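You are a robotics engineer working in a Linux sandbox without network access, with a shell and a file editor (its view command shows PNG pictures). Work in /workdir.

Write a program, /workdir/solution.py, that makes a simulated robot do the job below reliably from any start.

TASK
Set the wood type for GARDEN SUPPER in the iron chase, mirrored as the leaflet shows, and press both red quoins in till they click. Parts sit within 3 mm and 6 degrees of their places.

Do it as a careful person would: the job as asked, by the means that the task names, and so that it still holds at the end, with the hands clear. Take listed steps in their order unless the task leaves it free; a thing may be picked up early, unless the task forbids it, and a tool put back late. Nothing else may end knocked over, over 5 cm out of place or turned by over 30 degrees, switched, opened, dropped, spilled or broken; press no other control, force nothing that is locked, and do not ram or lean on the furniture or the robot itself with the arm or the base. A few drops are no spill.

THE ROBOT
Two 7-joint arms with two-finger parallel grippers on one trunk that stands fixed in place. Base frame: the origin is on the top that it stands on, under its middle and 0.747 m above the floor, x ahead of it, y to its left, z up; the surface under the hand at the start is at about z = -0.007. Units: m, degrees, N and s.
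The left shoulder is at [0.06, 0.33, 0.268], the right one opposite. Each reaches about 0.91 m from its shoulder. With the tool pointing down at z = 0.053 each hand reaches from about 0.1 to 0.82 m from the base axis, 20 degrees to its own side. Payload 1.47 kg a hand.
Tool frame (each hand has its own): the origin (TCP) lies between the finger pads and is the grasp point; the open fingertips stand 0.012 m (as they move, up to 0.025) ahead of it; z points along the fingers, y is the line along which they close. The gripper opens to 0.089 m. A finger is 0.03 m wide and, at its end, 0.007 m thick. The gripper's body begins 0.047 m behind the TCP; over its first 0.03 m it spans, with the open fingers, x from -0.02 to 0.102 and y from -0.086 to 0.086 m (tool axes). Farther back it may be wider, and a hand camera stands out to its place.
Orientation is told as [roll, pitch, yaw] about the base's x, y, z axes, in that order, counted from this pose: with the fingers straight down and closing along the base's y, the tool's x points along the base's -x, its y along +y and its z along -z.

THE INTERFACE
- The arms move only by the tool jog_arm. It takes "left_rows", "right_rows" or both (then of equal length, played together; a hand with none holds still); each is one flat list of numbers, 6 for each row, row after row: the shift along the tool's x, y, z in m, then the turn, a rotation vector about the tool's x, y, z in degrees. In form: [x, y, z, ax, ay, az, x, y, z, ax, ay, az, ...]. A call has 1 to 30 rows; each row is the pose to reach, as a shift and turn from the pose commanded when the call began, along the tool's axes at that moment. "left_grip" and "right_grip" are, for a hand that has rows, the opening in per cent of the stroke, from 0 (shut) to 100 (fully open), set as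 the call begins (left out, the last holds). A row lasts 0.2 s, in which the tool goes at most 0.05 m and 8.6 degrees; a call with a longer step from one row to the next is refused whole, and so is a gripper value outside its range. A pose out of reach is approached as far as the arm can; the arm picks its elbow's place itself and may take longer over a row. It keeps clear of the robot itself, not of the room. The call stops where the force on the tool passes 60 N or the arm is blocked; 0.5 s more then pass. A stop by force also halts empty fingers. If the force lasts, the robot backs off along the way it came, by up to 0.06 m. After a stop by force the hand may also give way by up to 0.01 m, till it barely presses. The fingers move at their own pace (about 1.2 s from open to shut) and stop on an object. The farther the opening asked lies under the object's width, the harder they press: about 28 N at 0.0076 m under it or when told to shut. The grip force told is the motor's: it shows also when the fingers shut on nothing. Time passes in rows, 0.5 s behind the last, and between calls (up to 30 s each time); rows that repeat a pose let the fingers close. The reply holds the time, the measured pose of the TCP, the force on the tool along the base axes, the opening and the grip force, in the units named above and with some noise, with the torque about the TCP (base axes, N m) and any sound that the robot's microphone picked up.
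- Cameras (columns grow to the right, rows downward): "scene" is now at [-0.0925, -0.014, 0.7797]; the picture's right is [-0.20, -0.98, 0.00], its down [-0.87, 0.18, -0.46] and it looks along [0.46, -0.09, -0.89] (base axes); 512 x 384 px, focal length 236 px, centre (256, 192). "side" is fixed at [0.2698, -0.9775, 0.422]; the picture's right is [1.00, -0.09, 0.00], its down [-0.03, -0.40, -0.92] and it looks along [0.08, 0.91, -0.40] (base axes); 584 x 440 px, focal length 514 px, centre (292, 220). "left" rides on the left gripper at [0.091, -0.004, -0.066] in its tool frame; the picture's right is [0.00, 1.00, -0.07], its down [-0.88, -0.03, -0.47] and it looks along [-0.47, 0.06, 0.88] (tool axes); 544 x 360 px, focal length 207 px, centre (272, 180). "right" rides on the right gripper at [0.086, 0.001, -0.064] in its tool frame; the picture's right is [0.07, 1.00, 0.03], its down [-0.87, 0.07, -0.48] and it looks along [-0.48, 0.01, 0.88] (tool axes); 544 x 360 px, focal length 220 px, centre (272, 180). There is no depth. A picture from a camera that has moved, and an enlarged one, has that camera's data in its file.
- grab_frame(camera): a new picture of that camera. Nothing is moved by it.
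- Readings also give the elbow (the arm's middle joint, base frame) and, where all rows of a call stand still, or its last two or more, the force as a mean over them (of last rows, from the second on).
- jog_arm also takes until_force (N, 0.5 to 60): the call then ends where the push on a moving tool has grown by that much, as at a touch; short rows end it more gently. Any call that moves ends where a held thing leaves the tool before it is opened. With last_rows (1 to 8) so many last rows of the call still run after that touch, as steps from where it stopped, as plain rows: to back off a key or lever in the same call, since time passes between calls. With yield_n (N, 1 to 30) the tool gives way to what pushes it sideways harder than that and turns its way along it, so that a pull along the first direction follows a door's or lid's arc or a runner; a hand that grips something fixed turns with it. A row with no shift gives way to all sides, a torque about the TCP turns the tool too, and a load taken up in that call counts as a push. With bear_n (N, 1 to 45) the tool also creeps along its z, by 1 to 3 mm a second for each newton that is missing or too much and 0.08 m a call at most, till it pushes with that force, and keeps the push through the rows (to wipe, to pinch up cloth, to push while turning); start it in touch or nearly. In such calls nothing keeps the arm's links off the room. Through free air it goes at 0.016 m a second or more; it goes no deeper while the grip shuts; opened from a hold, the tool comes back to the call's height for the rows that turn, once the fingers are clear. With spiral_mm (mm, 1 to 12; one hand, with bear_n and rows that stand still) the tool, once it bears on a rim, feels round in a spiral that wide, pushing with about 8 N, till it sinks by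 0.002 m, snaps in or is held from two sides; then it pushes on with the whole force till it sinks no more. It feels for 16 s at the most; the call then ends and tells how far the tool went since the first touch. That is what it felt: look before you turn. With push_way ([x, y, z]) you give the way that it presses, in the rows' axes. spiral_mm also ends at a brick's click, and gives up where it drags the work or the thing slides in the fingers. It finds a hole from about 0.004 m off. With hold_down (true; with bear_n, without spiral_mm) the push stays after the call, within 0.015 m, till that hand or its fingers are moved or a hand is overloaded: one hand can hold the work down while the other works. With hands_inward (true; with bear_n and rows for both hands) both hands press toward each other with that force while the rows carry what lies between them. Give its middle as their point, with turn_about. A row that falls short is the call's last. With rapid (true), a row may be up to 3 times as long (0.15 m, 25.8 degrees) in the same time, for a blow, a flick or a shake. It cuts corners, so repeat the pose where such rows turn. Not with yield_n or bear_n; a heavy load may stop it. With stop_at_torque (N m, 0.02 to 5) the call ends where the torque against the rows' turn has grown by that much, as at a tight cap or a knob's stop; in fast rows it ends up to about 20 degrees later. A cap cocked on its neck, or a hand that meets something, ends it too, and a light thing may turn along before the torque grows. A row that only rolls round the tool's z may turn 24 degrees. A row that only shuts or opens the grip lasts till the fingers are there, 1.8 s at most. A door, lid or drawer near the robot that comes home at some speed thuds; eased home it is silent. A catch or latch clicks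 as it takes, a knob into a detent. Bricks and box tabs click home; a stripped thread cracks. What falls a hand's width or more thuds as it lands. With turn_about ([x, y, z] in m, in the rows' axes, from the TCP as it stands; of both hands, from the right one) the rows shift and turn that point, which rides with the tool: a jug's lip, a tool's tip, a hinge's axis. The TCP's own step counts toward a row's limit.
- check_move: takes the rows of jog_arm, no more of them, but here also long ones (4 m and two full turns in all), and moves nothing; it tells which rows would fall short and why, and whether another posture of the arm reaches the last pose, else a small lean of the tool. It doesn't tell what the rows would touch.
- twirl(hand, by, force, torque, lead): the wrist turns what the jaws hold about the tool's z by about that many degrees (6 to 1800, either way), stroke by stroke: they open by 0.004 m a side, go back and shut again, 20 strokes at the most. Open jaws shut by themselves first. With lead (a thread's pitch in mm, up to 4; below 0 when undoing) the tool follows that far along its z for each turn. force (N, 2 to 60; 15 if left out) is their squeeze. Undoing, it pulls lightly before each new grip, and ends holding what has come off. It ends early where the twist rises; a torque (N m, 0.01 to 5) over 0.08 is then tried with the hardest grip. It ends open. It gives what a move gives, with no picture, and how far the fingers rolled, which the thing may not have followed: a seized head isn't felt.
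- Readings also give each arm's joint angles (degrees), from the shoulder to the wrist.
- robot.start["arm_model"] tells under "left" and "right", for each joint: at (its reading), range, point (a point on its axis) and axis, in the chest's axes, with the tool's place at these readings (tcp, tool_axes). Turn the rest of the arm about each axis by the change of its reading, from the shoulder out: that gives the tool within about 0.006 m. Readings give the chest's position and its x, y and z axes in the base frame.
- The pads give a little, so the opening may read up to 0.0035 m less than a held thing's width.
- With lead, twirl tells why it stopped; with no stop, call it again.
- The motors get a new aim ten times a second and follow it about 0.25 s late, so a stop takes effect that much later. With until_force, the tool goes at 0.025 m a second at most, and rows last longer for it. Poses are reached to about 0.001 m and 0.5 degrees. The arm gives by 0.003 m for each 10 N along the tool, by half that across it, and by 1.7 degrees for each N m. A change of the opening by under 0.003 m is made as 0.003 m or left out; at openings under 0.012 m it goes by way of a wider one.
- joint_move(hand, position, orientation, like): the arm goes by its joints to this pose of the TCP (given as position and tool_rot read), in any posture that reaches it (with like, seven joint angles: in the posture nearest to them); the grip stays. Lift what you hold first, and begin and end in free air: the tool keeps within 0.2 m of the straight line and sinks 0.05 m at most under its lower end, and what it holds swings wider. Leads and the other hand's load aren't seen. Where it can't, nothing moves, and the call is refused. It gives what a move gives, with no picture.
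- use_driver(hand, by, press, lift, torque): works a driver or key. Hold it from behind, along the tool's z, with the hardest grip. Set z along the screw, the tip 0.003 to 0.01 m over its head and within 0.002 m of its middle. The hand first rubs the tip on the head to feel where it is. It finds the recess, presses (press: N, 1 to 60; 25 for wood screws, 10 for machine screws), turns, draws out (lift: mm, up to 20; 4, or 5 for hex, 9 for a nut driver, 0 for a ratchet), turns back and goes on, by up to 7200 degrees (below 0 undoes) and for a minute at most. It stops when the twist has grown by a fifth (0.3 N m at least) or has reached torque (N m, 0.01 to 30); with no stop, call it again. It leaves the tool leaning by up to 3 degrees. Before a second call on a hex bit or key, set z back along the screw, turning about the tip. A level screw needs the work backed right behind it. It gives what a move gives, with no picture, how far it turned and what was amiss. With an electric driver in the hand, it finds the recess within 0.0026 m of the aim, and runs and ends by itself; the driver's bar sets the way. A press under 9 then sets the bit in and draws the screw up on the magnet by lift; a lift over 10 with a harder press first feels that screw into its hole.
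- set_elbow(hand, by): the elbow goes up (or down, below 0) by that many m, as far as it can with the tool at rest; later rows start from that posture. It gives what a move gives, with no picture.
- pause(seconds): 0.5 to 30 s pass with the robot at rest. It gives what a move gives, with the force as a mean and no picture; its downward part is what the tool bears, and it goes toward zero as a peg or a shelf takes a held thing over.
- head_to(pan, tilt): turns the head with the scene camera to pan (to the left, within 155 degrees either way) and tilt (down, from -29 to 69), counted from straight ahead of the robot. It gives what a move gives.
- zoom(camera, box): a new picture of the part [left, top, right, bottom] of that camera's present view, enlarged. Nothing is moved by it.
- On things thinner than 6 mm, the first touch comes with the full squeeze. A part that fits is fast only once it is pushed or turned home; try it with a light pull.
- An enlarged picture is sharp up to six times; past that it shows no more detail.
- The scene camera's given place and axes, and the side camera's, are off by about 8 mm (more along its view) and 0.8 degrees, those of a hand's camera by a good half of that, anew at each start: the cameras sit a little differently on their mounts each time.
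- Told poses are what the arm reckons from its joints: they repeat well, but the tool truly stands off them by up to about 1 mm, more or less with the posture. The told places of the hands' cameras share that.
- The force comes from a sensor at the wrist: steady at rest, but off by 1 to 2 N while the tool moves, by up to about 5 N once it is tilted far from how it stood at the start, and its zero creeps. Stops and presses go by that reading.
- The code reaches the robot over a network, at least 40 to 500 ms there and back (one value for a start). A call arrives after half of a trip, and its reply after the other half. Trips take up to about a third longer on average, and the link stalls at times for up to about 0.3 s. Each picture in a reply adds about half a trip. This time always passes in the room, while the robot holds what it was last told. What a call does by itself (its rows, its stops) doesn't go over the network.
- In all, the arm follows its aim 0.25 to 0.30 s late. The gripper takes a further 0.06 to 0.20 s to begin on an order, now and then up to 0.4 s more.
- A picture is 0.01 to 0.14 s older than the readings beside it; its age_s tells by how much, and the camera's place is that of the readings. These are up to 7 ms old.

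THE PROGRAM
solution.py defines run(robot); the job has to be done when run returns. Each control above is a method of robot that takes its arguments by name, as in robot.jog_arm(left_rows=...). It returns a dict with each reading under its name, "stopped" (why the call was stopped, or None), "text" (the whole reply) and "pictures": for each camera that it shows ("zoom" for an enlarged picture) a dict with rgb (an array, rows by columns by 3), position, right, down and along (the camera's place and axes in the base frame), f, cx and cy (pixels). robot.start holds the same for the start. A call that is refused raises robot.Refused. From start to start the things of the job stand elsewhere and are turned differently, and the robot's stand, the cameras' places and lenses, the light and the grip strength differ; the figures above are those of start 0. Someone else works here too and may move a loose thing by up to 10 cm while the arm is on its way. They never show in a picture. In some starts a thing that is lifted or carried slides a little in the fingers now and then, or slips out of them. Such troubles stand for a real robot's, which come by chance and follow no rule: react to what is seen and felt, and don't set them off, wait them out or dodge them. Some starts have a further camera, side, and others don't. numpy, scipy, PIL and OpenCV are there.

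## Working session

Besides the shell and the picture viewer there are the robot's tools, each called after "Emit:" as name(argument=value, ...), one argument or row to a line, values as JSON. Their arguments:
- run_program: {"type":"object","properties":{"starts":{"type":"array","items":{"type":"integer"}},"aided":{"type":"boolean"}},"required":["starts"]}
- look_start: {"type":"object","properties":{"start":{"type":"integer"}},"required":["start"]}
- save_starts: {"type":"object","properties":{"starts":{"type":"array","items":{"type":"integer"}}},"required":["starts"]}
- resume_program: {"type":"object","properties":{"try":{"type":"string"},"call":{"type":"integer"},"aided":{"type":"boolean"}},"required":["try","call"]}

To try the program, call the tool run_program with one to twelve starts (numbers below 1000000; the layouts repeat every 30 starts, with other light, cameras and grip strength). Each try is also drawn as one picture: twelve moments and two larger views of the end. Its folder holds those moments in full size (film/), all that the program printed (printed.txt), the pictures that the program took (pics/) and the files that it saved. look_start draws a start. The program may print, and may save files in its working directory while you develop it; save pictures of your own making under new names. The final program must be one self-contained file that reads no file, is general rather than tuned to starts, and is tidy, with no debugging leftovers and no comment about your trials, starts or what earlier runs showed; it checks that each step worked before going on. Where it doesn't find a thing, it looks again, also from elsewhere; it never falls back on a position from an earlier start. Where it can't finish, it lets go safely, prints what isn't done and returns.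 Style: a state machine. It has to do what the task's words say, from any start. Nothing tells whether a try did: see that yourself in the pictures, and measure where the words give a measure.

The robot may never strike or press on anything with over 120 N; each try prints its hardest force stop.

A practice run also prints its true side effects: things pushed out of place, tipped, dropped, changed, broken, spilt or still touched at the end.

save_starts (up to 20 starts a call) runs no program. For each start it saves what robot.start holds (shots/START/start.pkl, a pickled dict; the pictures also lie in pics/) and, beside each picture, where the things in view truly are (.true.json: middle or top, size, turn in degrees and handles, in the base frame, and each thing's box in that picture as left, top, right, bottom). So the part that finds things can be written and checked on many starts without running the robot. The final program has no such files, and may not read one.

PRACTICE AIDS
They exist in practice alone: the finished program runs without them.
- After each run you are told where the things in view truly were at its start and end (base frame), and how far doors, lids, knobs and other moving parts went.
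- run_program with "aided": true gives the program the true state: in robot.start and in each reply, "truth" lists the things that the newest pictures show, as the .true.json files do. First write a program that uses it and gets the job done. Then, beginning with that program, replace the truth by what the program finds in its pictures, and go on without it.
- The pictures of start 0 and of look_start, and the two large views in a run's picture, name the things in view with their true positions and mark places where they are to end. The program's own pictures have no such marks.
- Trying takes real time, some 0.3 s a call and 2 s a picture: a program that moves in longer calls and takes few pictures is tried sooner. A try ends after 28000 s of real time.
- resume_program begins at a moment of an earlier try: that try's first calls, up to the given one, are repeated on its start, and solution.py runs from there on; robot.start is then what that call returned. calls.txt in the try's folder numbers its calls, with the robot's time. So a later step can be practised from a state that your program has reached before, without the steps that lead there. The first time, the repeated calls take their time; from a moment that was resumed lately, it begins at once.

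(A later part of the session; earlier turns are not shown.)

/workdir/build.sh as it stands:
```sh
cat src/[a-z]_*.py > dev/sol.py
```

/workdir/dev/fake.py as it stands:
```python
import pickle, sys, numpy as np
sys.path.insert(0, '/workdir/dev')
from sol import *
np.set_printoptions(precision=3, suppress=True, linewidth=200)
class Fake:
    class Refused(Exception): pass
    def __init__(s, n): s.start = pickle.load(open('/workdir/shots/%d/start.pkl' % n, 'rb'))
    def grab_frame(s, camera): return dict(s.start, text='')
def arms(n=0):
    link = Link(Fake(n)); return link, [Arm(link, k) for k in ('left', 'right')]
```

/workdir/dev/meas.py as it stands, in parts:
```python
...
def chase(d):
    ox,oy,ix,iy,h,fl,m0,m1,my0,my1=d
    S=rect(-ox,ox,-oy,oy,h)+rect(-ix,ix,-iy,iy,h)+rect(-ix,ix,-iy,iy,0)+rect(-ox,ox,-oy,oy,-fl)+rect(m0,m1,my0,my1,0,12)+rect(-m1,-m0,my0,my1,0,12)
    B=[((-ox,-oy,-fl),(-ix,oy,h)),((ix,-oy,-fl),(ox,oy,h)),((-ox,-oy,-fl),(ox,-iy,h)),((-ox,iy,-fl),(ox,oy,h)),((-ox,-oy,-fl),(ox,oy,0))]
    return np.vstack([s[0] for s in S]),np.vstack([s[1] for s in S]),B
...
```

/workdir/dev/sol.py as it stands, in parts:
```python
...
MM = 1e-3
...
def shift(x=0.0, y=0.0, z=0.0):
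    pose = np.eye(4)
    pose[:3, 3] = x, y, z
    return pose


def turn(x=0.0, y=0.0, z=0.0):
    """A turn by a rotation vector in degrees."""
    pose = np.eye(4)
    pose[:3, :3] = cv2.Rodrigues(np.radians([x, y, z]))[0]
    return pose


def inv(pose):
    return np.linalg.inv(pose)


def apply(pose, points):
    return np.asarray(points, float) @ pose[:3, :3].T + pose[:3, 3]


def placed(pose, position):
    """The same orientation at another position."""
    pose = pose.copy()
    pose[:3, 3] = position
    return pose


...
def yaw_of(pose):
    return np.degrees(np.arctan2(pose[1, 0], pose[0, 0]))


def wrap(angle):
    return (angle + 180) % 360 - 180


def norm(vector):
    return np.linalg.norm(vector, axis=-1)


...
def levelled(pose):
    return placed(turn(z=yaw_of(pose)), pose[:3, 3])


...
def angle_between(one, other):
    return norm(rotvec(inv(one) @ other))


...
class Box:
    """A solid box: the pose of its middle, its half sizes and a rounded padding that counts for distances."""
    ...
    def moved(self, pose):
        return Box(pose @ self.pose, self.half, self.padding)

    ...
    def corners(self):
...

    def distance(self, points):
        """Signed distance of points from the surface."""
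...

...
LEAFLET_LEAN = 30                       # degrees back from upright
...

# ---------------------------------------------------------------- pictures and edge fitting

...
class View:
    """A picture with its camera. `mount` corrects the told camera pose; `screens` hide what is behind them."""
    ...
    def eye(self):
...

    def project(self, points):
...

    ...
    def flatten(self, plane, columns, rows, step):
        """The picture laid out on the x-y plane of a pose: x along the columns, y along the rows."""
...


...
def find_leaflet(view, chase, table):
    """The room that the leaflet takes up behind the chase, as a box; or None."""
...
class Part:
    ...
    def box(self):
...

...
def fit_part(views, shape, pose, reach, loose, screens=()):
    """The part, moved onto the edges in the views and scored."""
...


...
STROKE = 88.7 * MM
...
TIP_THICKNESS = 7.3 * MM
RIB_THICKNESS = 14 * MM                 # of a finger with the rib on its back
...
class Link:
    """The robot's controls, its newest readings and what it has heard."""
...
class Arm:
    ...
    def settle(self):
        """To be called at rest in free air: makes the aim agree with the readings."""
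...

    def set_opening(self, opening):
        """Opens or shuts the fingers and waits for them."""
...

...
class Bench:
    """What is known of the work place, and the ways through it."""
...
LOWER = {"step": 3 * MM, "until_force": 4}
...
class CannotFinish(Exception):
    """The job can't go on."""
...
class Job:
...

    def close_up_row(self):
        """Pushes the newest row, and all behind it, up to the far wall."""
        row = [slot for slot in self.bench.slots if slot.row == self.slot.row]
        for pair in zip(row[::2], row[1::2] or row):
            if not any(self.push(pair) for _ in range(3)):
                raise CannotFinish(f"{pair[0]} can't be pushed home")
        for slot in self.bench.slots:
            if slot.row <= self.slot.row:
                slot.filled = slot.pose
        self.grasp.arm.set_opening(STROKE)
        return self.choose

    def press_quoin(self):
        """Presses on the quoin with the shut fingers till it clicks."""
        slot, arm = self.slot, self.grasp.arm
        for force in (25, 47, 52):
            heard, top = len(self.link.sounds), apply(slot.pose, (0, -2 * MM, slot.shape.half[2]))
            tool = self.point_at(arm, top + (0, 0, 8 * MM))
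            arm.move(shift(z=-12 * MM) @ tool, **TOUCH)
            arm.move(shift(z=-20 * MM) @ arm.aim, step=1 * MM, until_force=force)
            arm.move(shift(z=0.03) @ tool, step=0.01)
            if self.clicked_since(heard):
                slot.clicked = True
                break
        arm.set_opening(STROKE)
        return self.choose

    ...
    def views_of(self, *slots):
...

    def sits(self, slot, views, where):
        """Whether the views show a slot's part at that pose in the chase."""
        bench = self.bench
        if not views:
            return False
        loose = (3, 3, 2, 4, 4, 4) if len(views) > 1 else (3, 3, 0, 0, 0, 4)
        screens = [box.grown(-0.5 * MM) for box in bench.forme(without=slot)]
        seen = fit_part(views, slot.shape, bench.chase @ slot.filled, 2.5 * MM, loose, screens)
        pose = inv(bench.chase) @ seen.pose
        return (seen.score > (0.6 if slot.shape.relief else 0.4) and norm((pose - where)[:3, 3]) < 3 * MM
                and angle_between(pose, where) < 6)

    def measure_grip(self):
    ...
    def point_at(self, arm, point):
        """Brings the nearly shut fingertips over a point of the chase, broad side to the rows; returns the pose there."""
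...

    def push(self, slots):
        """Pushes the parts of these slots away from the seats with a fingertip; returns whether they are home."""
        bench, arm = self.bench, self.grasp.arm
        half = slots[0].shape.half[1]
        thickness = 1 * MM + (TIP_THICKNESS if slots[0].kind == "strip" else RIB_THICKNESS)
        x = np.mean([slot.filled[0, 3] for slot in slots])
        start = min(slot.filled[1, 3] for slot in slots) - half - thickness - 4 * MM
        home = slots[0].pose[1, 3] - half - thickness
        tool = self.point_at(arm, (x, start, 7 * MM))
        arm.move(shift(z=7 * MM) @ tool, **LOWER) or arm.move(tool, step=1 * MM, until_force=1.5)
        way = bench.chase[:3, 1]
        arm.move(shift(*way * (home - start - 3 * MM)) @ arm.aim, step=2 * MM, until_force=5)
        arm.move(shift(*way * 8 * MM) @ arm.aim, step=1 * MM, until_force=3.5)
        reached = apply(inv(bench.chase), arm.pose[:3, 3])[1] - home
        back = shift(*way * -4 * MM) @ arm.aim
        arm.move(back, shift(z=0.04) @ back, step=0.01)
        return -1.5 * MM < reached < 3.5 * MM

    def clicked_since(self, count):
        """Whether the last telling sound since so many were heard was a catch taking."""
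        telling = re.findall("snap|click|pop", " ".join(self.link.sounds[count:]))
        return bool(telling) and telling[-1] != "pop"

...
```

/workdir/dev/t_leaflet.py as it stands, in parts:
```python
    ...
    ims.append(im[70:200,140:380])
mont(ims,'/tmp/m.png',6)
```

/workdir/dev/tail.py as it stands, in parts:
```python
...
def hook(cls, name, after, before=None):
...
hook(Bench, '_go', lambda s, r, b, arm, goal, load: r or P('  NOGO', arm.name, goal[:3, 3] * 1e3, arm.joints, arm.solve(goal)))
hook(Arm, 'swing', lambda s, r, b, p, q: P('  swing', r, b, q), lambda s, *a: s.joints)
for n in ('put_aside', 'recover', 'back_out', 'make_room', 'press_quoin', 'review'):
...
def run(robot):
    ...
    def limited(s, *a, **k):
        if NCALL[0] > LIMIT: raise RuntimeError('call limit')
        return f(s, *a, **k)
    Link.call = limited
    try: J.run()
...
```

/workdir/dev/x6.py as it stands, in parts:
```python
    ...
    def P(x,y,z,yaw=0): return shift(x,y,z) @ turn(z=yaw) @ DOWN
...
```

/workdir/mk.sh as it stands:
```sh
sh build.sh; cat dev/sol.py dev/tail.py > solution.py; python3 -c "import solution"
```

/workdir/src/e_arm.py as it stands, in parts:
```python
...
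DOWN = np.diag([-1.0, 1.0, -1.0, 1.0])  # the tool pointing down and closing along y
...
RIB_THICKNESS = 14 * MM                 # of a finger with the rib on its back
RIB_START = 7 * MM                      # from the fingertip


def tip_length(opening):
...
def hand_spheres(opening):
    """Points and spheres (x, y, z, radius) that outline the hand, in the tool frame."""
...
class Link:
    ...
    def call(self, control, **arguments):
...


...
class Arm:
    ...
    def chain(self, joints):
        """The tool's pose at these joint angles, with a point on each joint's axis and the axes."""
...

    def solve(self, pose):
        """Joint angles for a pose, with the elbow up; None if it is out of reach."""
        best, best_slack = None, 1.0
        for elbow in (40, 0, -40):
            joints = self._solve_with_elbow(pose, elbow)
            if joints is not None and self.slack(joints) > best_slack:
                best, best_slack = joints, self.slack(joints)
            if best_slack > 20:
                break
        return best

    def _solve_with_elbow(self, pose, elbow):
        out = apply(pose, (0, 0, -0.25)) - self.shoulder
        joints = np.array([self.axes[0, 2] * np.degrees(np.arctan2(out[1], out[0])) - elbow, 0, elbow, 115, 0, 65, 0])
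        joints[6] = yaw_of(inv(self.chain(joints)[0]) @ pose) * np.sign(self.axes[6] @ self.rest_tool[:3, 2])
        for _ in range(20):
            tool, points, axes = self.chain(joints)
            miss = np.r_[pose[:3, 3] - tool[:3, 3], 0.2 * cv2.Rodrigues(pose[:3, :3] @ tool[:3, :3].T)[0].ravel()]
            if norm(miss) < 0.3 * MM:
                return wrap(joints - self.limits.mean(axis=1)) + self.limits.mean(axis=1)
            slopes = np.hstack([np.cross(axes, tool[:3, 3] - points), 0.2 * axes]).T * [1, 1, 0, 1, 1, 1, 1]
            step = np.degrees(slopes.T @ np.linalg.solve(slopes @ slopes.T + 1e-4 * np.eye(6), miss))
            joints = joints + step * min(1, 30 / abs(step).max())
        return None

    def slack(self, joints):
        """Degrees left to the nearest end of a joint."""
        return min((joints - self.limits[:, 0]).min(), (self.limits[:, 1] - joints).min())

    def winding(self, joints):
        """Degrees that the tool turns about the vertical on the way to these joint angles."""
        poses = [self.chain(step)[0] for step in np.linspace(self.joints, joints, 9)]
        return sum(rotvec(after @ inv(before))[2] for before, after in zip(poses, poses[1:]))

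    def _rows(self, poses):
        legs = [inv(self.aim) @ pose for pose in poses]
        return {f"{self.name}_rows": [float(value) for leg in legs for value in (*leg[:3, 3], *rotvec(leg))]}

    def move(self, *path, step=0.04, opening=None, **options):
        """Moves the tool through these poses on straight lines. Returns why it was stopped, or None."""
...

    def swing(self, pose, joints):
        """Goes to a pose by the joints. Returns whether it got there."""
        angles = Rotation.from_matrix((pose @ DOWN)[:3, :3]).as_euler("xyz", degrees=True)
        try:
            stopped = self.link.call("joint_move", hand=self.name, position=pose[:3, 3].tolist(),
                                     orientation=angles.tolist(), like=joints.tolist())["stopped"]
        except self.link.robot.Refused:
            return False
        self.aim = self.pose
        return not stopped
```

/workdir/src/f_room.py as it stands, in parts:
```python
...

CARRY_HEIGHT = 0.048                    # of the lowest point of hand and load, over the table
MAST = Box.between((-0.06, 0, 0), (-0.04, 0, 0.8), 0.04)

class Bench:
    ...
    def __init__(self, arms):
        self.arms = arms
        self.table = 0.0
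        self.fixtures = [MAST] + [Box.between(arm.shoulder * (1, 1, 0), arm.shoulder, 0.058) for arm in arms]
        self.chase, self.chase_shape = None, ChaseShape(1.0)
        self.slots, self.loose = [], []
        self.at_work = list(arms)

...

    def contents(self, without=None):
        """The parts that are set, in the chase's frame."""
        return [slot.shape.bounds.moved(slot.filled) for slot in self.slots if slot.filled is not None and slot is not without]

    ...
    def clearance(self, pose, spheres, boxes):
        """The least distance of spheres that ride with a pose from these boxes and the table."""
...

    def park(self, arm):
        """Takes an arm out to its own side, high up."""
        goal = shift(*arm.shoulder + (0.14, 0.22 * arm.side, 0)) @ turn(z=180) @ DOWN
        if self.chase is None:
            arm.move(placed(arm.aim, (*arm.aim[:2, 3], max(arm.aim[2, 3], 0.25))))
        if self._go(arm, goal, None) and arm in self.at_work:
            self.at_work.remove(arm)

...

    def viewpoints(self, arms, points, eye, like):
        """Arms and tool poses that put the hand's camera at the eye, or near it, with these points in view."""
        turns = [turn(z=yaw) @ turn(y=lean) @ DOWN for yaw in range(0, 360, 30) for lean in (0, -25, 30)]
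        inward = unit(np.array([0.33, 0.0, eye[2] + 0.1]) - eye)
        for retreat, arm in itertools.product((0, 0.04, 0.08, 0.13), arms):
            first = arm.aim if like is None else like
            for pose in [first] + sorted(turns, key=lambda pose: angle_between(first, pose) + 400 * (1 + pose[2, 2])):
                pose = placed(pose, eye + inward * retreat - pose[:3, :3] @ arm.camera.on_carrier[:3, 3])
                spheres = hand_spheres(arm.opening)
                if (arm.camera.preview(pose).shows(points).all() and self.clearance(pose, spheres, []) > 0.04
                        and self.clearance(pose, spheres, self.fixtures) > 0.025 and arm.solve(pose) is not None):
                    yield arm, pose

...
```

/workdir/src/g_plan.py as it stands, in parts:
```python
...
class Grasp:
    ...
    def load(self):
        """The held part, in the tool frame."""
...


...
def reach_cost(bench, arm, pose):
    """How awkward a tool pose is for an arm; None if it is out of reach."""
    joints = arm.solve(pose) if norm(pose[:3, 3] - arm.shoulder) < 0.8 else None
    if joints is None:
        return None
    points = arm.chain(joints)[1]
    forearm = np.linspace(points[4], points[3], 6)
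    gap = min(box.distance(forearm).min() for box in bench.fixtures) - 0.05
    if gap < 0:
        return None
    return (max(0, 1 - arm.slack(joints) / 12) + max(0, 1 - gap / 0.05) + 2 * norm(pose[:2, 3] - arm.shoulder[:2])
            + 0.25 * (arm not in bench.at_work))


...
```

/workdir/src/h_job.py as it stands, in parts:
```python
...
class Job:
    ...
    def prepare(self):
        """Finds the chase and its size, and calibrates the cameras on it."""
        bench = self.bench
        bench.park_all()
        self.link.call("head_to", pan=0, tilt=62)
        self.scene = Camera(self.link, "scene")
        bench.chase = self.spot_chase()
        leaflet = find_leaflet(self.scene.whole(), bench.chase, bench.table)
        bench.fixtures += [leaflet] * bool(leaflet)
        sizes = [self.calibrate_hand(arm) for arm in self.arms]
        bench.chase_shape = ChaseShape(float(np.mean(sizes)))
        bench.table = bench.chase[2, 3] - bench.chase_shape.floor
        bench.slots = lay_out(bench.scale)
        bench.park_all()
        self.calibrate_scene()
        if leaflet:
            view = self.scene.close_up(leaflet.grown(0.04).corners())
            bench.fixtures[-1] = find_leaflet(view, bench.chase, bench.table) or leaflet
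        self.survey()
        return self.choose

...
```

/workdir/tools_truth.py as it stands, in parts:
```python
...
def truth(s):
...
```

```bash
cd /workdir && grep -v '^\s*$' runs/017_start1/printed.txt | cut -c1-210
```

```text
start                  t0.0 [ 423.5 -185.8  264.2] q [  66.2  -21.6  -39.   127.3  -14.2   70.4 -146. ] el [  62.1 -407.1  555. ] sw 17 
start                  t0.0 [449.4 287.4 263.7] q [  86.3  -45.1  -61.1  124.9  -38.6   82.8 -140.1] el [ 94.3 522.1 493. ] sw -50 
jm True                t4.4 [300.1 359.8 300.1] q [ -6.7 -48.   -0.3 143.6  -0.2  84.4  -6.8] el [-121.1  309.1  503. ] sw -0 
     like [ -7.2 -48.    0.  143.6   0.   84.3  -7.2]
jm True                t10.1 [ 350.2 -300.7  149.4] q [  5.1 -30.1   0.6 158.4   0.6  51.6  95.5] el [ -41. -338.  548.] sw -0 
     like [  5.9 -30.1   0.  158.3  -0.   51.7  95.9]
still                  t11.2 [ 350.2 -300.6  149.5] q [  5.1 -30.1   0.6 158.4   0.6  51.6  95.5] el [ -41.2 -339.   548.2] sw -0 
still                  t12.2 [ 350.2 -300.6  149.5] q [  5.1 -30.1   0.6 158.4   0.6  51.6  95.5] el [ -41.2 -339.   548.2] sw -0 
still                  t13.2 [ 350.2 -300.6  149.5] q [  5.1 -30.1   0.6 158.4   0.6  51.6  95.5] el [ -41.2 -339.   548.2] sw -0 
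still20                t18.1 [ 350.2 -300.6  149.5] q [  5.1 -30.1   0.6 158.4   0.6  51.6  95.5] el [ -41.2 -339.   548.2] sw -0 
down                   t21.1 [ 350.  -300.4   99.9] q [  4.9 -22.8   1.  162.6   0.8  40.1  95.3] el [  -4.8 -334.9  558.9] sw -0 
up                     t22.4 [ 349.9 -299.9  150.4] q [  6.5 -30.4  -0.7 158.5  -0.2  51.7  96.2] el [ -41.9 -341.9  547.2] sw 0 
down                   t25.4 [ 349.6 -299.8  100. ] q [  6.2 -22.8  -0.4 162.6   0.   40.1  96. ] el [  -4.9 -337.2  559.1] sw 0 
up                     t26.6 [ 350.1 -300.   150.6] q [  5.9 -30.4  -0.1 158.4   0.2  51.7  95.9] el [ -42.2 -341.1  547. ] sw 0 
to chase               t29.5 [339.3 -80.3 119.3] q [ 17.3  -9.1  24.7 145.5   5.2  43.  127.7] el [  54.1 -309.2  565.1] sw -4 
turn                   t33.5 [338.9 -79.3 119.9] q [ 24.8  -8.5  17.3 145.3   3.4  43.1  39.2] el [  58.9 -312.9  565. ] sw -3 
far                    t37.2 [ 450.7 -447.6  121.1] q [  0.   -2.6 -16.7 139.   -1.5  43.4 -15.8] el [  96.8 -345.2  563.2] sw 1 
near                   t41.0 [ 199.6 -119.8  120.7] q [ 36.4 -38.5  22.5 167.   17.7  51.   42.7] el [ -68. -400.  528.] sw -16 
set_elbow              t42.3 [ 199.4 -119.9  120.5] q [ 44.5 -37.1  13.6 167.4  10.5  49.6  48.3] el [ -45.9 -416.9  533. ] sw -9 
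clock: 42.3 | left_position: [0.3, 0.3598, 0.3] | left_tool_rot: [0.1, 0.1, 180.0] | left_ft_force: [0.2, 0.1, -0.1] | left_torque: [-0.01, 0.02, 0.0] | left_gripper_width: 0.0888 | left_grasp_force: 0.1 | left
set_elbow              t43.4 [ 199.4 -119.8  120.5] q [ 44.5 -37.1  13.6 167.4  10.5  49.7  48.3] el [ -45.7 -416.1  533. ] sw -9 
clock: 43.4 | left_position: [0.3001, 0.3598, 0.3] | left_tool_rot: [0.1, 0.1, 180.0] | left_ft_force: [-0.2, 0.0, 0.0] | left_torque: [-0.01, -0.03, 0.0] | left_gripper_width: 0.0888 | left_grasp_force: 0.1 | 
set_elbow              t44.6 [ 199.4 -119.8  120.5] q [ 44.5 -37.1  13.6 167.4  10.5  49.7  48.3] el [ -45.7 -416.1  533. ] sw -9 
clock: 44.6 | left_position: [0.3001, 0.3598, 0.3] | left_tool_rot: [0.1, 0.1, 180.0] | left_ft_force: [0.0, 0.0, 0.0] | left_torque: [0.0, -0.01, 0.0] | left_gripper_width: 0.0888 | left_grasp_force: 0.1 | lef
still                  t45.6 [ 199.4 -119.8  120.5] q [ 44.5 -37.1  13.6 167.4  10.5  49.7  48.3] el [ -45.7 -416.1  533. ] sw -9 
down                   t48.7 [ 199.2 -120.3   70.5] q [ 44.2 -27.   15.5 171.2  11.7  35.8  48.3] el [ -12.9 -381.   551.9] sw -7 
up                     t49.9 [ 199.2 -120.2  120.2] q [ 44.1 -37.3  14.1 167.5  10.9  49.7  48. ] el [ -47.1 -415.8  532. ] sw -10 
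to chase               t52.3 [337.8 -79.3 120. ] q [ 32.8  -8.5   9.4 145.5   1.7  43.1  40.6] el [  62.  -317.8  565.1] sw -1 
far                    t56.0 [ 450.9 -447.7  121.1] q [  7.4  -2.7 -24.  138.9  -2.   43.5 -15.4] el [  97.  -346.9  563.1] sw 1 
mid                    t58.9 [ 299.7 -300.1  120.7] q [ 15.2 -40.1  -9.1 169.4  -7.9  50.7  13. ] el [ -82.  -377.1  526. ] sw 7 
jm True                t60.7 [ 199.4 -119.7  119.8] q [ 54.6 -36.5   2.3 167.8   1.4  48.6  55.3] el [ -18.  -435.9  535. ] sw -2 
     like [ 56.3 -36.5   0.  167.9  -0.   48.7  56.3]
down                   t63.8 [ 199.7 -120.2   70.5] q [ 54.2 -26.4   2.8 171.5   2.   34.9  54.9] el [   9.1 -395.8  553.9] sw -1 
up                     t65.0 [ 199.5 -119.8  120.7] q [ 53.9 -36.9   2.9 167.9   2.2  48.7  54.7] el [ -21.  -437.   533.8] sw -2 
down                   t68.0 [ 199.6 -120.2   70.2] q [ 53.5 -26.5   3.7 171.5   2.7  34.9  54.5] el [   8.1 -395.   553.9] sw -2 
up                     t69.3 [ 200.2 -120.   120.1] q [ 54.8 -36.7   1.8 167.9   1.3  48.6  55.2] el [ -18.  -438.   534.1] sw -1 
x+                     t71.7 [ 319.4 -120.2  119.4] q [ 46.2 -16.7  -7.4 153.5  -3.2  43.   41.3] el [  41.  -358.9  563.9] sw 2 
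x-                     t73.5 [ 199.5 -120.5  120.3] q [ 54.6 -36.8   2.1 168.    1.4  48.7  55.2] el [ -18.9 -438.   533.9] sw -1 
jm True                t76.8 [ 450.2 -448.8  119.6] q [-13.6  -2.2  -3.3 138.9  -0.2  43.5  63.1] el [  99.  -343.   563.2] sw 0 
     like [-17.1  -2.3   0.  139.   -0.   43.3  62.9]
jm True                t79.5 [339.5  51.1 119.8] q [ 51.7   8.8   2.1 125.4  -0.5  45.9 -26. ] el [ 118.  -252.7  550.1] sw 0 
     like [ 53.6   8.7   0.  125.4  -0.   45.9 -26.4]
clock: 79.5
left_position: [0.3, 0.3599, 0.3]
left_tool_rot: [0.1, 0.1, -180.0]
left_ft_force: [0.2, 0.1, 0.2]
left_torque: [-0.02, 0.03, 0.0]
left_gripper_width: 0.0888
left_grasp_force: 0.1
left_joint angles: [-6.6, -48.0, -0.3, 143.6, -0.2, 84.3, -6.8]
left_elbow: [-0.1218, 0.3091, 0.503]
right_position: [0.3395, 0.0511, 0.1198]
right_tool_rot: [0.0, 0.0, -99.9]
right_ft_force: [-0.1, 0.3, -0.6]
right_torque: [-0.05, 0.0, 0.0]
right_gripper_width: 0.0888
right_grasp_force: 0.2
right_joint angles: [51.7, 8.8, 2.1, 125.4, -0.5, 45.9, -26.0]
right_elbow: [0.118, -0.2527, 0.5501]
chest position: [-0.0002, 0.0, 0.2681]
chest axes: [[1.0, 0.0001, 0.0], [-0.0001, 1.0, 0.0], [0.0, 0.0, 1.0]]
head pan, tilt: [-5.9, 61.3]
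slow x+                t91.2 [390.2  49.9 119.4] q [ 48.3  14.1   0.8 118.1  -0.2  48.  -30.8] el [ 141.1 -238.1  539. ] sw 0 
```

```bash
cd /workdir && cat > /tmp/t.py <<'EOF'
import sys; sys.path.insert(0,'/workdir/dev'); sys.path.insert(0,'/workdir')
from fake import *
ims=[]
for n in range(12,30):
    s=Fake(n).start; v=View(s['pictures']['scene'])
    im=np.ascontiguousarray(s['pictures']['scene']['rgb'][:,:,::-1]).copy()
    for y in (-0.8,-0.6,0.6,0.8):
        p=v.project(np.array([[x,y,0] for x in np.linspace(-0.05,0.7,20)])).astype(np.int32); cv2.polylines(im,[p],False,(0,255,0) if abs(y)<.7 else (0,0,255),2)
    for x in (0.7,):
        p=v.project(np.array([[x,y,0] for y in np.linspace(-0.8,0.8,20)])).astype(np.int32); cv2.polylines(im,[p],False,(0,0,255),2)
    cv2.putText(im,str(n),(5,370),0,1,(255,255,255),2)
    ims.append(cv2.resize(im,None,fx=.55,fy=.55,interpolation=cv2.INTER_AREA))
rows=[np.hstack(ims[i:i+6]) for i in (0,6,12)]
cv2.imwrite('/tmp/m.png',np.vstack(rows))
EOF
python3 /tmp/t.py
```

```text
(no output)
```

View /tmp/m.png

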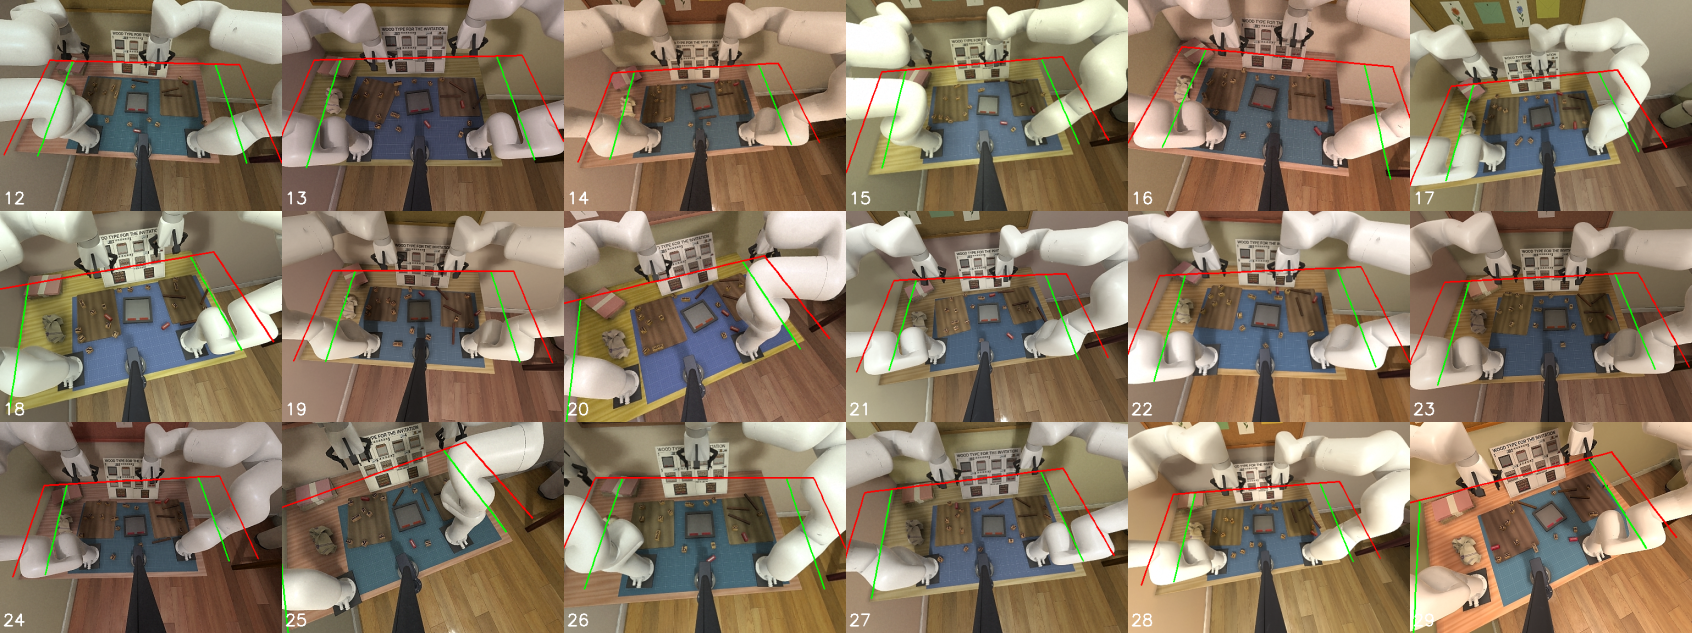

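```bash
cd /workdir && python3 - <<'EOF'
import re
def sub(f, a, b):
    s = open(f).read(); assert s.count(a) == 1, (f, a, s.count(a)); open(f, 'w').write(s.replace(a, b))
def between(f, a, b, new):
    s = open(f).read(); i = s.index(a); j = s.index(b, i) if b else len(s); open(f, 'w').write(s[:i] + new + s[j:])
open('/workdir/dev/ed.py','w').write('''
def sub(f, a, b):
    s = open(f).read(); assert s.count(a) == 1, (f, a, s.count(a)); open(f, 'w').write(s.replace(a, b))
def between(f, a, b, new):
    s = open(f).read(); i = s.index(a); j = s.index(b, i) if b else len(s); open(f, 'w').write(s[:i] + new + s[j:])
A,B,C,D,E,F,G,H = ['/workdir/src/' + n + '.py' for n in 'a_base b_shapes c_view d_find e_arm f_room g_plan h_job'.split()]
T = '/workdir/dev/tail.py'
''')
E='src/e_arm.py'; F='src/f_room.py'; H='src/h_job.py'; G='src/g_plan.py'
sub(E, 'RIB_START = 7 * MM                      # from the fingertip\n', '''RIB_START = 7 * MM                      # from the fingertip
ELBOW_ROOM = 0.26                       # that an arm may take up outside its shoulder, where a wall may be
''')
between(E, '    def solve(self, pose):', '    def _rows(self', '''    def solve(self, pose):
        """Joint angles for a pose, with the elbow up and in; None if it is out of reach."""
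        out = apply(pose, (0, 0, -0.25)) - self.shoulder
        best, best_slack = None, 1.0
        for twist in (0, 25, -25, 50, -50):
            joints = np.array([self.axes[0, 2] * np.degrees(np.arctan2(out[1], out[0])) - twist, 0, twist, 115, 0, 65, 0])
            joints[6] = yaw_of(inv(self.chain(joints)[0]) @ pose) * np.sign(self.axes[6] @ self.rest_tool[:3, 2])
            joints = self.solve_near(joints, pose)
            if joints is not None and self.elbow_gap(joints) > 0 and self.slack(joints) > best_slack:
                best, best_slack = joints, self.slack(joints) + 3
            if best_slack > 12:
                break
        return best

    def solve_near(self, joints, pose):
        """Joint angles for a pose that are near these and have the same twist of the upper arm; or None."""
        for _ in range(20):
            tool, points, axes = self.chain(joints)
            miss = np.r_[pose[:3, 3] - tool[:3, 3], 0.2 * cv2.Rodrigues(pose[:3, :3] @ tool[:3, :3].T)[0].ravel()]
            if norm(miss) < 0.3 * MM:
                return wrap(joints - self.limits.mean(axis=1)) + self.limits.mean(axis=1)
            slopes = np.hstack([np.cross(axes, tool[:3, 3] - points), 0.2 * axes]).T * [1, 1, 0, 1, 1, 1, 1]
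            step = np.degrees(slopes.T @ np.linalg.solve(slopes @ slopes.T + 1e-4 * np.eye(6), miss))
            joints = joints + step * min(1, 30 / abs(step).max())
        return None

    def slack(self, joints):
        """Degrees left to the nearest end of a joint."""
        return min((joints - self.limits[:, 0]).min(), (self.limits[:, 1] - joints).min())

    def elbow_gap(self, joints):
        """How much of the room outside the shoulder the upper arm and the elbow leave free."""
        out = (self.chain(joints)[1][2:4, 1] - self.shoulder[1]) * self.side
        return ELBOW_ROOM - max(out + (0.06, 0.11))

''')
between(E, '    def swing(self', None, '''    def swing(self, pose, joints):
        """Goes to a pose by the joints. Returns whether it got there."""
        angles = Rotation.from_matrix((pose @ DOWN)[:3, :3]).as_euler("xyz", degrees=True)
        try:
            stopped = self.link.call("joint_move", hand=self.name, position=pose[:3, 3].tolist(),
                                     orientation=angles.tolist(), like=joints.tolist())["stopped"]
        except self.link.robot.Refused:
            return False
        self.aim = self.pose if stopped else pose
        return not stopped
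''')
between(F, '    def park(self, arm):', '    def viewpoints(', '''    def forearm_gap(self, arm, joints):
        forearm = np.linspace(*arm.chain(joints)[1][3:5], 6)
        return min(box.distance(forearm).min() for box in self.fixtures) - 0.05

    def park(self, arm):
        """Takes an arm up in front of its shoulder, out of the scene camera's way."""
        goal = shift(*arm.shoulder + (0.25, 0.07 * arm.side, 0.13)) @ turn(z=180) @ DOWN
        if self._go(arm, goal, None):
            self.at_work.remove(arm)

    def park_all(self, but=None):
        for arm in sorted(self.at_work, key=lambda arm: -arm.pose[1, 3] * arm.side):
            if arm is not but:
                self.park(arm)

    def travel(self, arm, goal, load=None):
        """Takes the tool to a pose over all that lies on the table. `load` is the box that it holds."""
        self.park_all(but=arm)
        self.at_work = [other for other in self.arms if other is arm or other in self.at_work]
        return self._go(arm, goal, load)

    def _go(self, arm, goal, load):
        """Lifts the tool, swings it over by the joints, if need be by way of a middle posture, and lowers it."""
        joints = arm.solve(goal)
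        if joints is None:
            return False
        spheres = hand_spheres(arm.opening)
        if load:
            spheres = np.vstack([spheres, np.c_[load.corners(), np.zeros(8)]])
        for detour, height in itertools.product(DETOURS, (CARRY_HEIGHT, 0.075, 0.12)):
            start, end = (self._raised(pose, spheres, height) for pose in (arm.aim, goal))
            stops = [(start, arm.solve_near(arm.joints, start)), (end, arm.solve_near(joints, end))]
            if any(posture is None for _, posture in stops):
                continue
            if detour:
                middle = arm.solve(shift(*arm.shoulder + np.multiply(detour, (1, arm.side, 1))) @ turn(z=180) @ DOWN)
                turned = [np.r_[middle[:6], posture[6]] for _, posture in stops]
                stops[1:1] = [(arm.chain(posture)[0], posture) for posture in turned]
            if not all(self._passable(arm, a[1], b[1], spheres) for a, b in zip(stops, stops[1:])):
                continue
            if norm((start - arm.aim)[:3, 3]) > 1 * MM and arm.move(start):
                return False
            if all(arm.swing(*stop) for stop in stops[1:]):
                return end[2, 3] == goal[2, 3] or self._descend(arm, goal)
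            if load and not arm.squeezes:
                break
        return False

    def _raised(self, pose, spheres, height):
        return shift(z=max(0, height - self.clearance(pose, spheres, []))) @ pose

    def _passable(self, arm, one, other, spheres):
        """Whether the even way from one posture to the other is clear, or no nearer to anything than its ends."""
        postures = np.linspace(one, other, 5 + int(abs(other - one).max() / 12))
        poses = [arm.chain(joints)[0] for joints in postures]
        gaps = np.array([(self.clearance(pose, spheres, self.fixtures) - 0.02, self.clearance(pose, spheres, []) - 0.044,
                          self.forearm_gap(arm, joints) - 0.02, arm.elbow_gap(joints))
                         for pose, joints in zip(poses, postures)])
        bow = norm((poses[len(poses) // 2] - (poses[0] + poses[-1]) / 2)[:3, 3])
        return bow < 0.16 and (gaps.min(axis=0) > np.minimum(0, np.minimum(gaps[0], gaps[-1])) - 4 * MM).all()

    @staticmethod
    def _descend(arm, goal):
        if arm.move(goal, goal):
            return False
        if norm(arm.pose[:3, 3] - goal[:3, 3]) > 5 * MM or angle_between(arm.pose, goal) > 3:
            arm.aim = arm.pose
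            return False
        return True

''')
sub(F, 'CARRY_HEIGHT = 0.048                    # of the lowest point of hand and load, over the table\n',
 '''CARRY_HEIGHT = 0.05                     # of the lowest point of hand and load, over the table
DETOURS = (None, (0.28, -0.17, -0.13), (0.33, 0, -0.1))  # from the left shoulder
''')
sub(F, '''        self.fixtures = [MAST] + [Box.between(arm.shoulder * (1, 1, 0), arm.shoulder, 0.058) for arm in arms]
''', '''        self.body = [MAST] + [Box.between(arm.shoulder * (1, 1, 0), arm.shoulder, 0.058) for arm in arms]
        self.fixtures = self.body
''')
sub(F, '''    def contents(self, without=None):''', '''    def set_backdrop(self, leaflet):
        """Keeps the arms off the leaflet, if it was seen, and off the wall that it stands before."""
        wall = Box.between((0, -1.5, -0.1), (0.5, 1.5, 1.5))
        if leaflet:
            top = leaflet.pose @ shift(leaflet.half[0], 0, leaflet.half[2])
            self.fixtures = self.body + [wall.moved(placed(levelled(top), (*top[:2, 3], 0)) @ shift(-0.02)), leaflet]
        else:
            self.fixtures = self.body + [wall.moved(shift(self.chase[0, 3] + 0.2) @ turn(y=LEAFLET_LEAN / 2))]

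    def contents(self, without=None):''')
between(G, '    points = arm.chain(joints)[1]\n', '    if gap < 0:', '    gap = bench.forearm_gap(arm, joints)\n')
sub(H, '        bench.fixtures += [leaflet] * bool(leaflet)\n', '        bench.set_backdrop(leaflet)\n')
sub(H, '            bench.fixtures[-1] = find_leaflet(view, bench.chase, bench.table) or leaflet\n', '            bench.set_backdrop(find_leaflet(view, bench.chase, bench.table) or leaflet)\n')
EOF
grep -n "settle" src/*.py; cat dev/t_leaflet.py | head -30
```

```text
src/e_arm.py:195:    def settle(self):
import sys,pickle;sys.path.insert(0,'dev');sys.path.insert(0,'.')
from sol import *
from tools_truth import truth
from mont import mont
ims=[]
for s in range(30):
    v=View(pickle.load(open(f'shots/{s}/start.pkl','rb'))['pictures']['scene']);c=[t for t in truth(s) if 'chase' in t['name']][0]
    L=find_leaflet(v,shift(*c['centre']),-.005)
    im=v.rgb[:,:,::-1].astype(np.uint8).copy()
    if L is not None:
        print(round(L.half[1]/.21,2),round(np.degrees(np.arccos(L.pose[2,0]))),end=' #');L=L.pose@shift(-L.half[0],0,L.half[2])@turn(y=60)
        print(s,(L[:3,3]-c['centre']).round(3),round(yaw_of(L)),end=' | ')
    else: print(s,None)
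    ims.append(im[70:200,140:380])
mont(ims,'/tmp/m.png',6)
```

```bash
cd /workdir && python3 - <<'EOF'
import sys; sys.path.insert(0,'dev')
from ed import *
between(E, '    def settle(self):', '    def set_opening(', '')
EOF
sh build.sh; cat > /tmp/t.py <<'EOF'
import sys; sys.path.insert(0,'/workdir/dev'); sys.path.insert(0,'/workdir')
from fake import *
from tools_truth import truth
ims=[]
for n in range(30):
    link,A=arms(n); v=View(link.readings['pictures']['scene']); c=[t for t in truth(n) if 'chase' in t['name']][0]
    b=Bench(A); b.chase=shift(*c['centre']); b.set_backdrop(find_leaflet(v,b.chase,-.005))
    plane=shift(.62,0,-.005)@turn(z=-90)@np.diag([1,-1,-1,1.]); st=.004
    im=v.flatten(plane,380,110,st)[:,:,::-1].astype(np.uint8).copy()
    w=b.fixtures[3]
    p=apply(inv(plane)@w.pose,[(-w.half[0],y,-.7) for y in (-1,1)])[:,:2]/st+(190,55)
    cv2.line(im,*[tuple(int(x) for x in q) for q in p],(0,255,0),1); cv2.putText(im,str(n),(2,105),0,.5,(255,255,255),1)
    ims.append(im)
cv2.imwrite('/tmp/m.png',np.vstack([np.hstack(ims[i:i+5]) for i in range(0,30,5)]))
EOF
python3 /tmp/t.py
```

```text
(no output)
```

View /tmp/m.png

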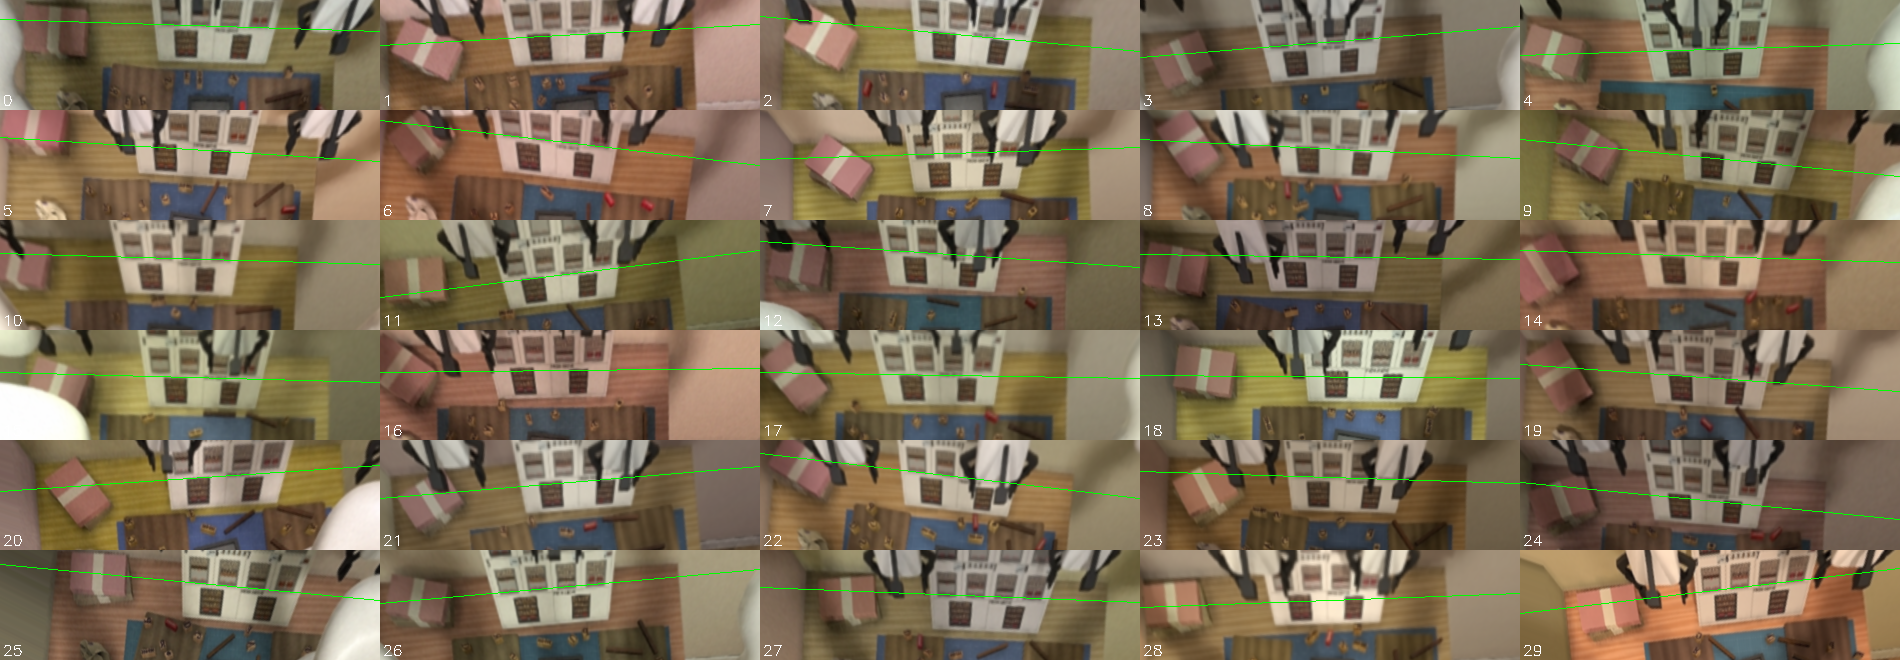

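```bash
cd /workdir && python3 - <<'EOF'
import sys; sys.path.insert(0,'dev')
from ed import *
sub(F, "wall.moved(placed(levelled(top), (*top[:2, 3], 0)) @ shift(-0.02))", "wall.moved(shift(*top[:2, 3]) @ turn(z=yaw_of(top) / 2))")
between(H, '    def close_up_row(self):', '    def press_quoin(', '''    def close_up_row(self):
        """Pushes the newest row, and all behind it, up to the far wall, and sees that it is there."""
        bench = self.bench
        row = loose = [slot for slot in bench.slots if slot.row == self.slot.row]
        for _ in range(3):
            for pair in zip(row[::2], row[1::2] or row):
                if any(slot in loose for slot in pair):
                    self.push(pair)
            self.grasp.arm.set_opening(STROKE)
            for slot in bench.slots[:bench.slots.index(row[0])]:
                slot.filled = slot.pose
            views = self.views_of(*row)
            loose = [slot for slot in row if not self.sits(slot, views, slot.pose)]
            if not loose:
                return self.choose
        raise CannotFinish(f"{loose[0]} can't be pushed home")

''')
sub(H, '''        seen = fit_part(views, slot.shape, bench.chase @ slot.filled, 2.5 * MM, loose, screens)
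        pose = inv(bench.chase) @ seen.pose
        return (seen.score > (0.6 if slot.shape.relief else 0.4) and norm((pose - where)[:3, 3]) < 3 * MM
                and angle_between(pose, where) < 6)
''', '''        seen = fit_part(views, slot.shape, bench.chase @ where, 2.5 * MM, loose, screens)
        pose = inv(bench.chase) @ seen.pose
        if (seen.score < (0.6 if slot.shape.relief else 0.4) or norm((pose - where)[:3, 3]) > 3 * MM
                or angle_between(pose, where) > 6):
            return False
        slot.filled = placed(where, (*pose[:2, 3], where[2, 3]))
        return True
''')
between(H, '    def push(self, slots):', '    def clicked_since(', '''    def push(self, slots):
        """Pushes the parts of these slots away from the seats with a fingertip, till they resist."""
        bench, arm = self.bench, self.grasp.arm
        behind = slots[0].shape.half[1] + 1 * MM + (TIP_THICKNESS if slots[0].kind == "strip" else RIB_THICKNESS)
        x = np.mean([slot.filled[0, 3] for slot in slots])
        start = min(slot.filled[1, 3] for slot in slots) - 4 * MM
        tool = self.point_at(arm, (x, start - behind, 7 * MM))
        arm.move(shift(z=7 * MM) @ tool, **LOWER) or arm.move(tool, step=1 * MM, until_force=1.5)
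        way = bench.chase[:3, 1]
        arm.move(shift(*way * (slots[0].pose[1, 3] - start - 2 * MM)) @ arm.aim, step=2 * MM, until_force=5)
        arm.move(shift(*way * 9 * MM) @ arm.aim, step=1 * MM, until_force=3)
        back = shift(*way * -4 * MM) @ arm.aim
        arm.move(back, shift(z=0.04) @ back, step=0.01)

''')
sub(T, "hook(Arm, 'swing', lambda s, r, b, p, q: P('  swing', r, b, q), lambda s, *a: s.joints)", "hook(Arm, 'swing', lambda s, r, b, p, q: (not r or abs(s.joints - q).max() > 12) and P('  swing', r, b, q, s.joints), lambda s, *a: s.joints)")
sub(T, "        return f(s, *a, **k)\n    Link.call", "        try: return f(s, *a, **k)\n        except robot.Refused as e: P('  REFUSED', a, str(e)[:200]); raise\n    Link.call")
EOF
sh mk.sh
```

```text
(no output)
```

Emit:
run_program(
  starts=[0,1],
  aided=true,
)

```text
start 0: the program ran to its end; ended at 1952 s after 1046 calls; force stops 0; side effects: none; picture: runs/018_start0/film.png
truly, at the start (base frame, m): iron chase middle [0.337, -0.085, 0.003], turned -89.0 degrees; letter g block middle [0.144, -0.077, 0.005], turned -43.0 degrees; letter a block middle [0.493, -0.171, 0.005], turned 142.0 degrees; letter r block middle [0.255, 0.049, 0.005], turned -20.0 degrees; letter d block middle [0.414, -0.443, 0.011], turned -99.0 degrees; letter e block middle [0.394, 0.234, 0.011], turned 82.0 degrees; letter n block middle [0.193, -0.163, 0.005], turned -107.0 degrees; spacing strip middle [0.354, -0.338, 0.005], turned 129.0 degrees; leaf block middle [0.493, -0.039, 0.005], turned 1.0 degrees; daisy block middle [0.167, -0.215, 0.005], turned 157.0 degrees; leaf block middle [0.331, 0.324, 0.011], turned -38.0 degrees; spacing strip middle [0.314, -0.389, 0.005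], turned 142.0 degrees; letter s block middle [0.474, 0.081, 0.011], turned -146.0 degrees; letter u block middle [0.11, 0.08, 0.005], turned -3.0 degrees; letter p block middle [0.527, -0.383, 0.008], turned -85.0 degrees; letter p block middle [0.394, 0.177, 0.011], turned 101.0 degrees
truly, at the end (base frame, m): iron chase middle [0.337, -0.085, 0.003], turned -89.0 degrees; letter g block middle [0.396, -0.144, 0.015], turned -89.0 degrees; letter a block middle [0.396, -0.118, 0.015], turned -89.0 degrees; letter r block middle [0.314, -0.023, 0.015], turned -89.0 degrees; letter d block middle [0.395, -0.069, 0.015], turned -89.0 degrees; letter e block middle [0.314, -0.045, 0.015], turned -89.0 degrees; letter n block middle [0.395, -0.023, 0.015], turned -89.0 degrees; spacing strip middle [0.291, -0.084, 0.009], turned -89.0 degrees; leaf block middle [0.354, -0.039, 0.015], turned -89.0 degrees; daisy block middle [0.355, -0.084, 0.015], turned -89.0 degrees; leaf block middle [0.355, -0.129, 0.015], turned -89.0 degrees; spacing strip middle [0.337, -0.085, 0.009], turned -89.0 degrees; letter s block middle [0.315, -0.147, 0.015], turned -89.0 degrees; letter u block middle [0.314, -0.121, 0.015], turned -89.0 degrees; letter p block middle [0.314, -0.068, 0.015], turned -89.0 degrees; letter p block middle [0.314, -0.094, 0.015], turned -89.0 degrees

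start 1: the program ran to its end; ended at 1897 s after 1251 calls; force stops 0; side effects: none; picture: runs/018_start1/film.png
truly, at the start (base frame, m): iron chase middle [0.348, -0.013, 0.003], turned -84.0 degrees; letter g block middle [0.492, 0.105, 0.005], turned -162.0 degrees; letter a block middle [0.4, 0.225, 0.011], turned -30.0 degrees; letter r block middle [0.192, 0.233, 0.009], turned 63.0 degrees; letter d block middle [0.492, 0.05, 0.005], turned -68.0 degrees; letter e block middle [0.396, -0.154, 0.011], turned 104.0 degrees; letter n block middle [0.204, -0.081, 0.005], turned 131.0 degrees; spacing strip middle [0.384, -0.253, 0.005], turned 41.0 degrees; leaf block middle [0.363, 0.119, 0.005], turned 97.0 degrees; daisy block middle [0.455, -0.286, 0.011], turned -155.0 degrees; leaf block middle [0.263, 0.183, 0.011], turned -54.0 degrees; spacing strip middle [0.473, -0.089, 0.003], turned -95.0 degrees; letter s block middle [0.374, 0.327, 0.011], turned 116.0 degrees; letter u block middle [0.498, 0.233, 0.011], turned -160.0 degrees; letter p block middle [0.256, -0.296, 0.011], turned 176.0 degrees; letter p block middle [0.486, 0.368, 0.011], turned -49.0 degrees
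truly, at the end (base frame, m): iron chase middle [0.349, -0.013, 0.003], turned -84.0 degrees; letter g block middle [0.415, -0.067, 0.015], turned -84.0 degrees; letter a block middle [0.412, -0.041, 0.015], turned -84.0 degrees; letter r block middle [0.409, -0.016, 0.015], turned -84.0 degrees; letter d block middle [0.406, 0.009, 0.015], turned -84.0 degrees; letter e block middle [0.321, 0.024, 0.015], turned -84.0 degrees; letter n block middle [0.401, 0.055, 0.015], turned -84.0 degrees; spacing strip middle [0.349, -0.013, 0.009], turned -84.0 degrees; leaf block middle [0.372, -0.056, 0.015], turned 96.0 degrees; daisy block middle [0.367, -0.011, 0.015], turned 96.0 degrees; leaf block middle [0.362, 0.034, 0.015], turned -84.0 degrees; spacing strip middle [0.385, -0.008, 0.009], turned 96.0 degrees; letter s block middle [0.332, -0.079, 0.015], turned -84.0 degrees; letter u block middle [0.329, -0.052, 0.015], turned -84.0 degrees; letter p block middle [0.327, -0.025, 0.015], turned -84.0 degrees; letter p block middle [0.324, 0.001, 0.015], turned -84.0 degrees
```

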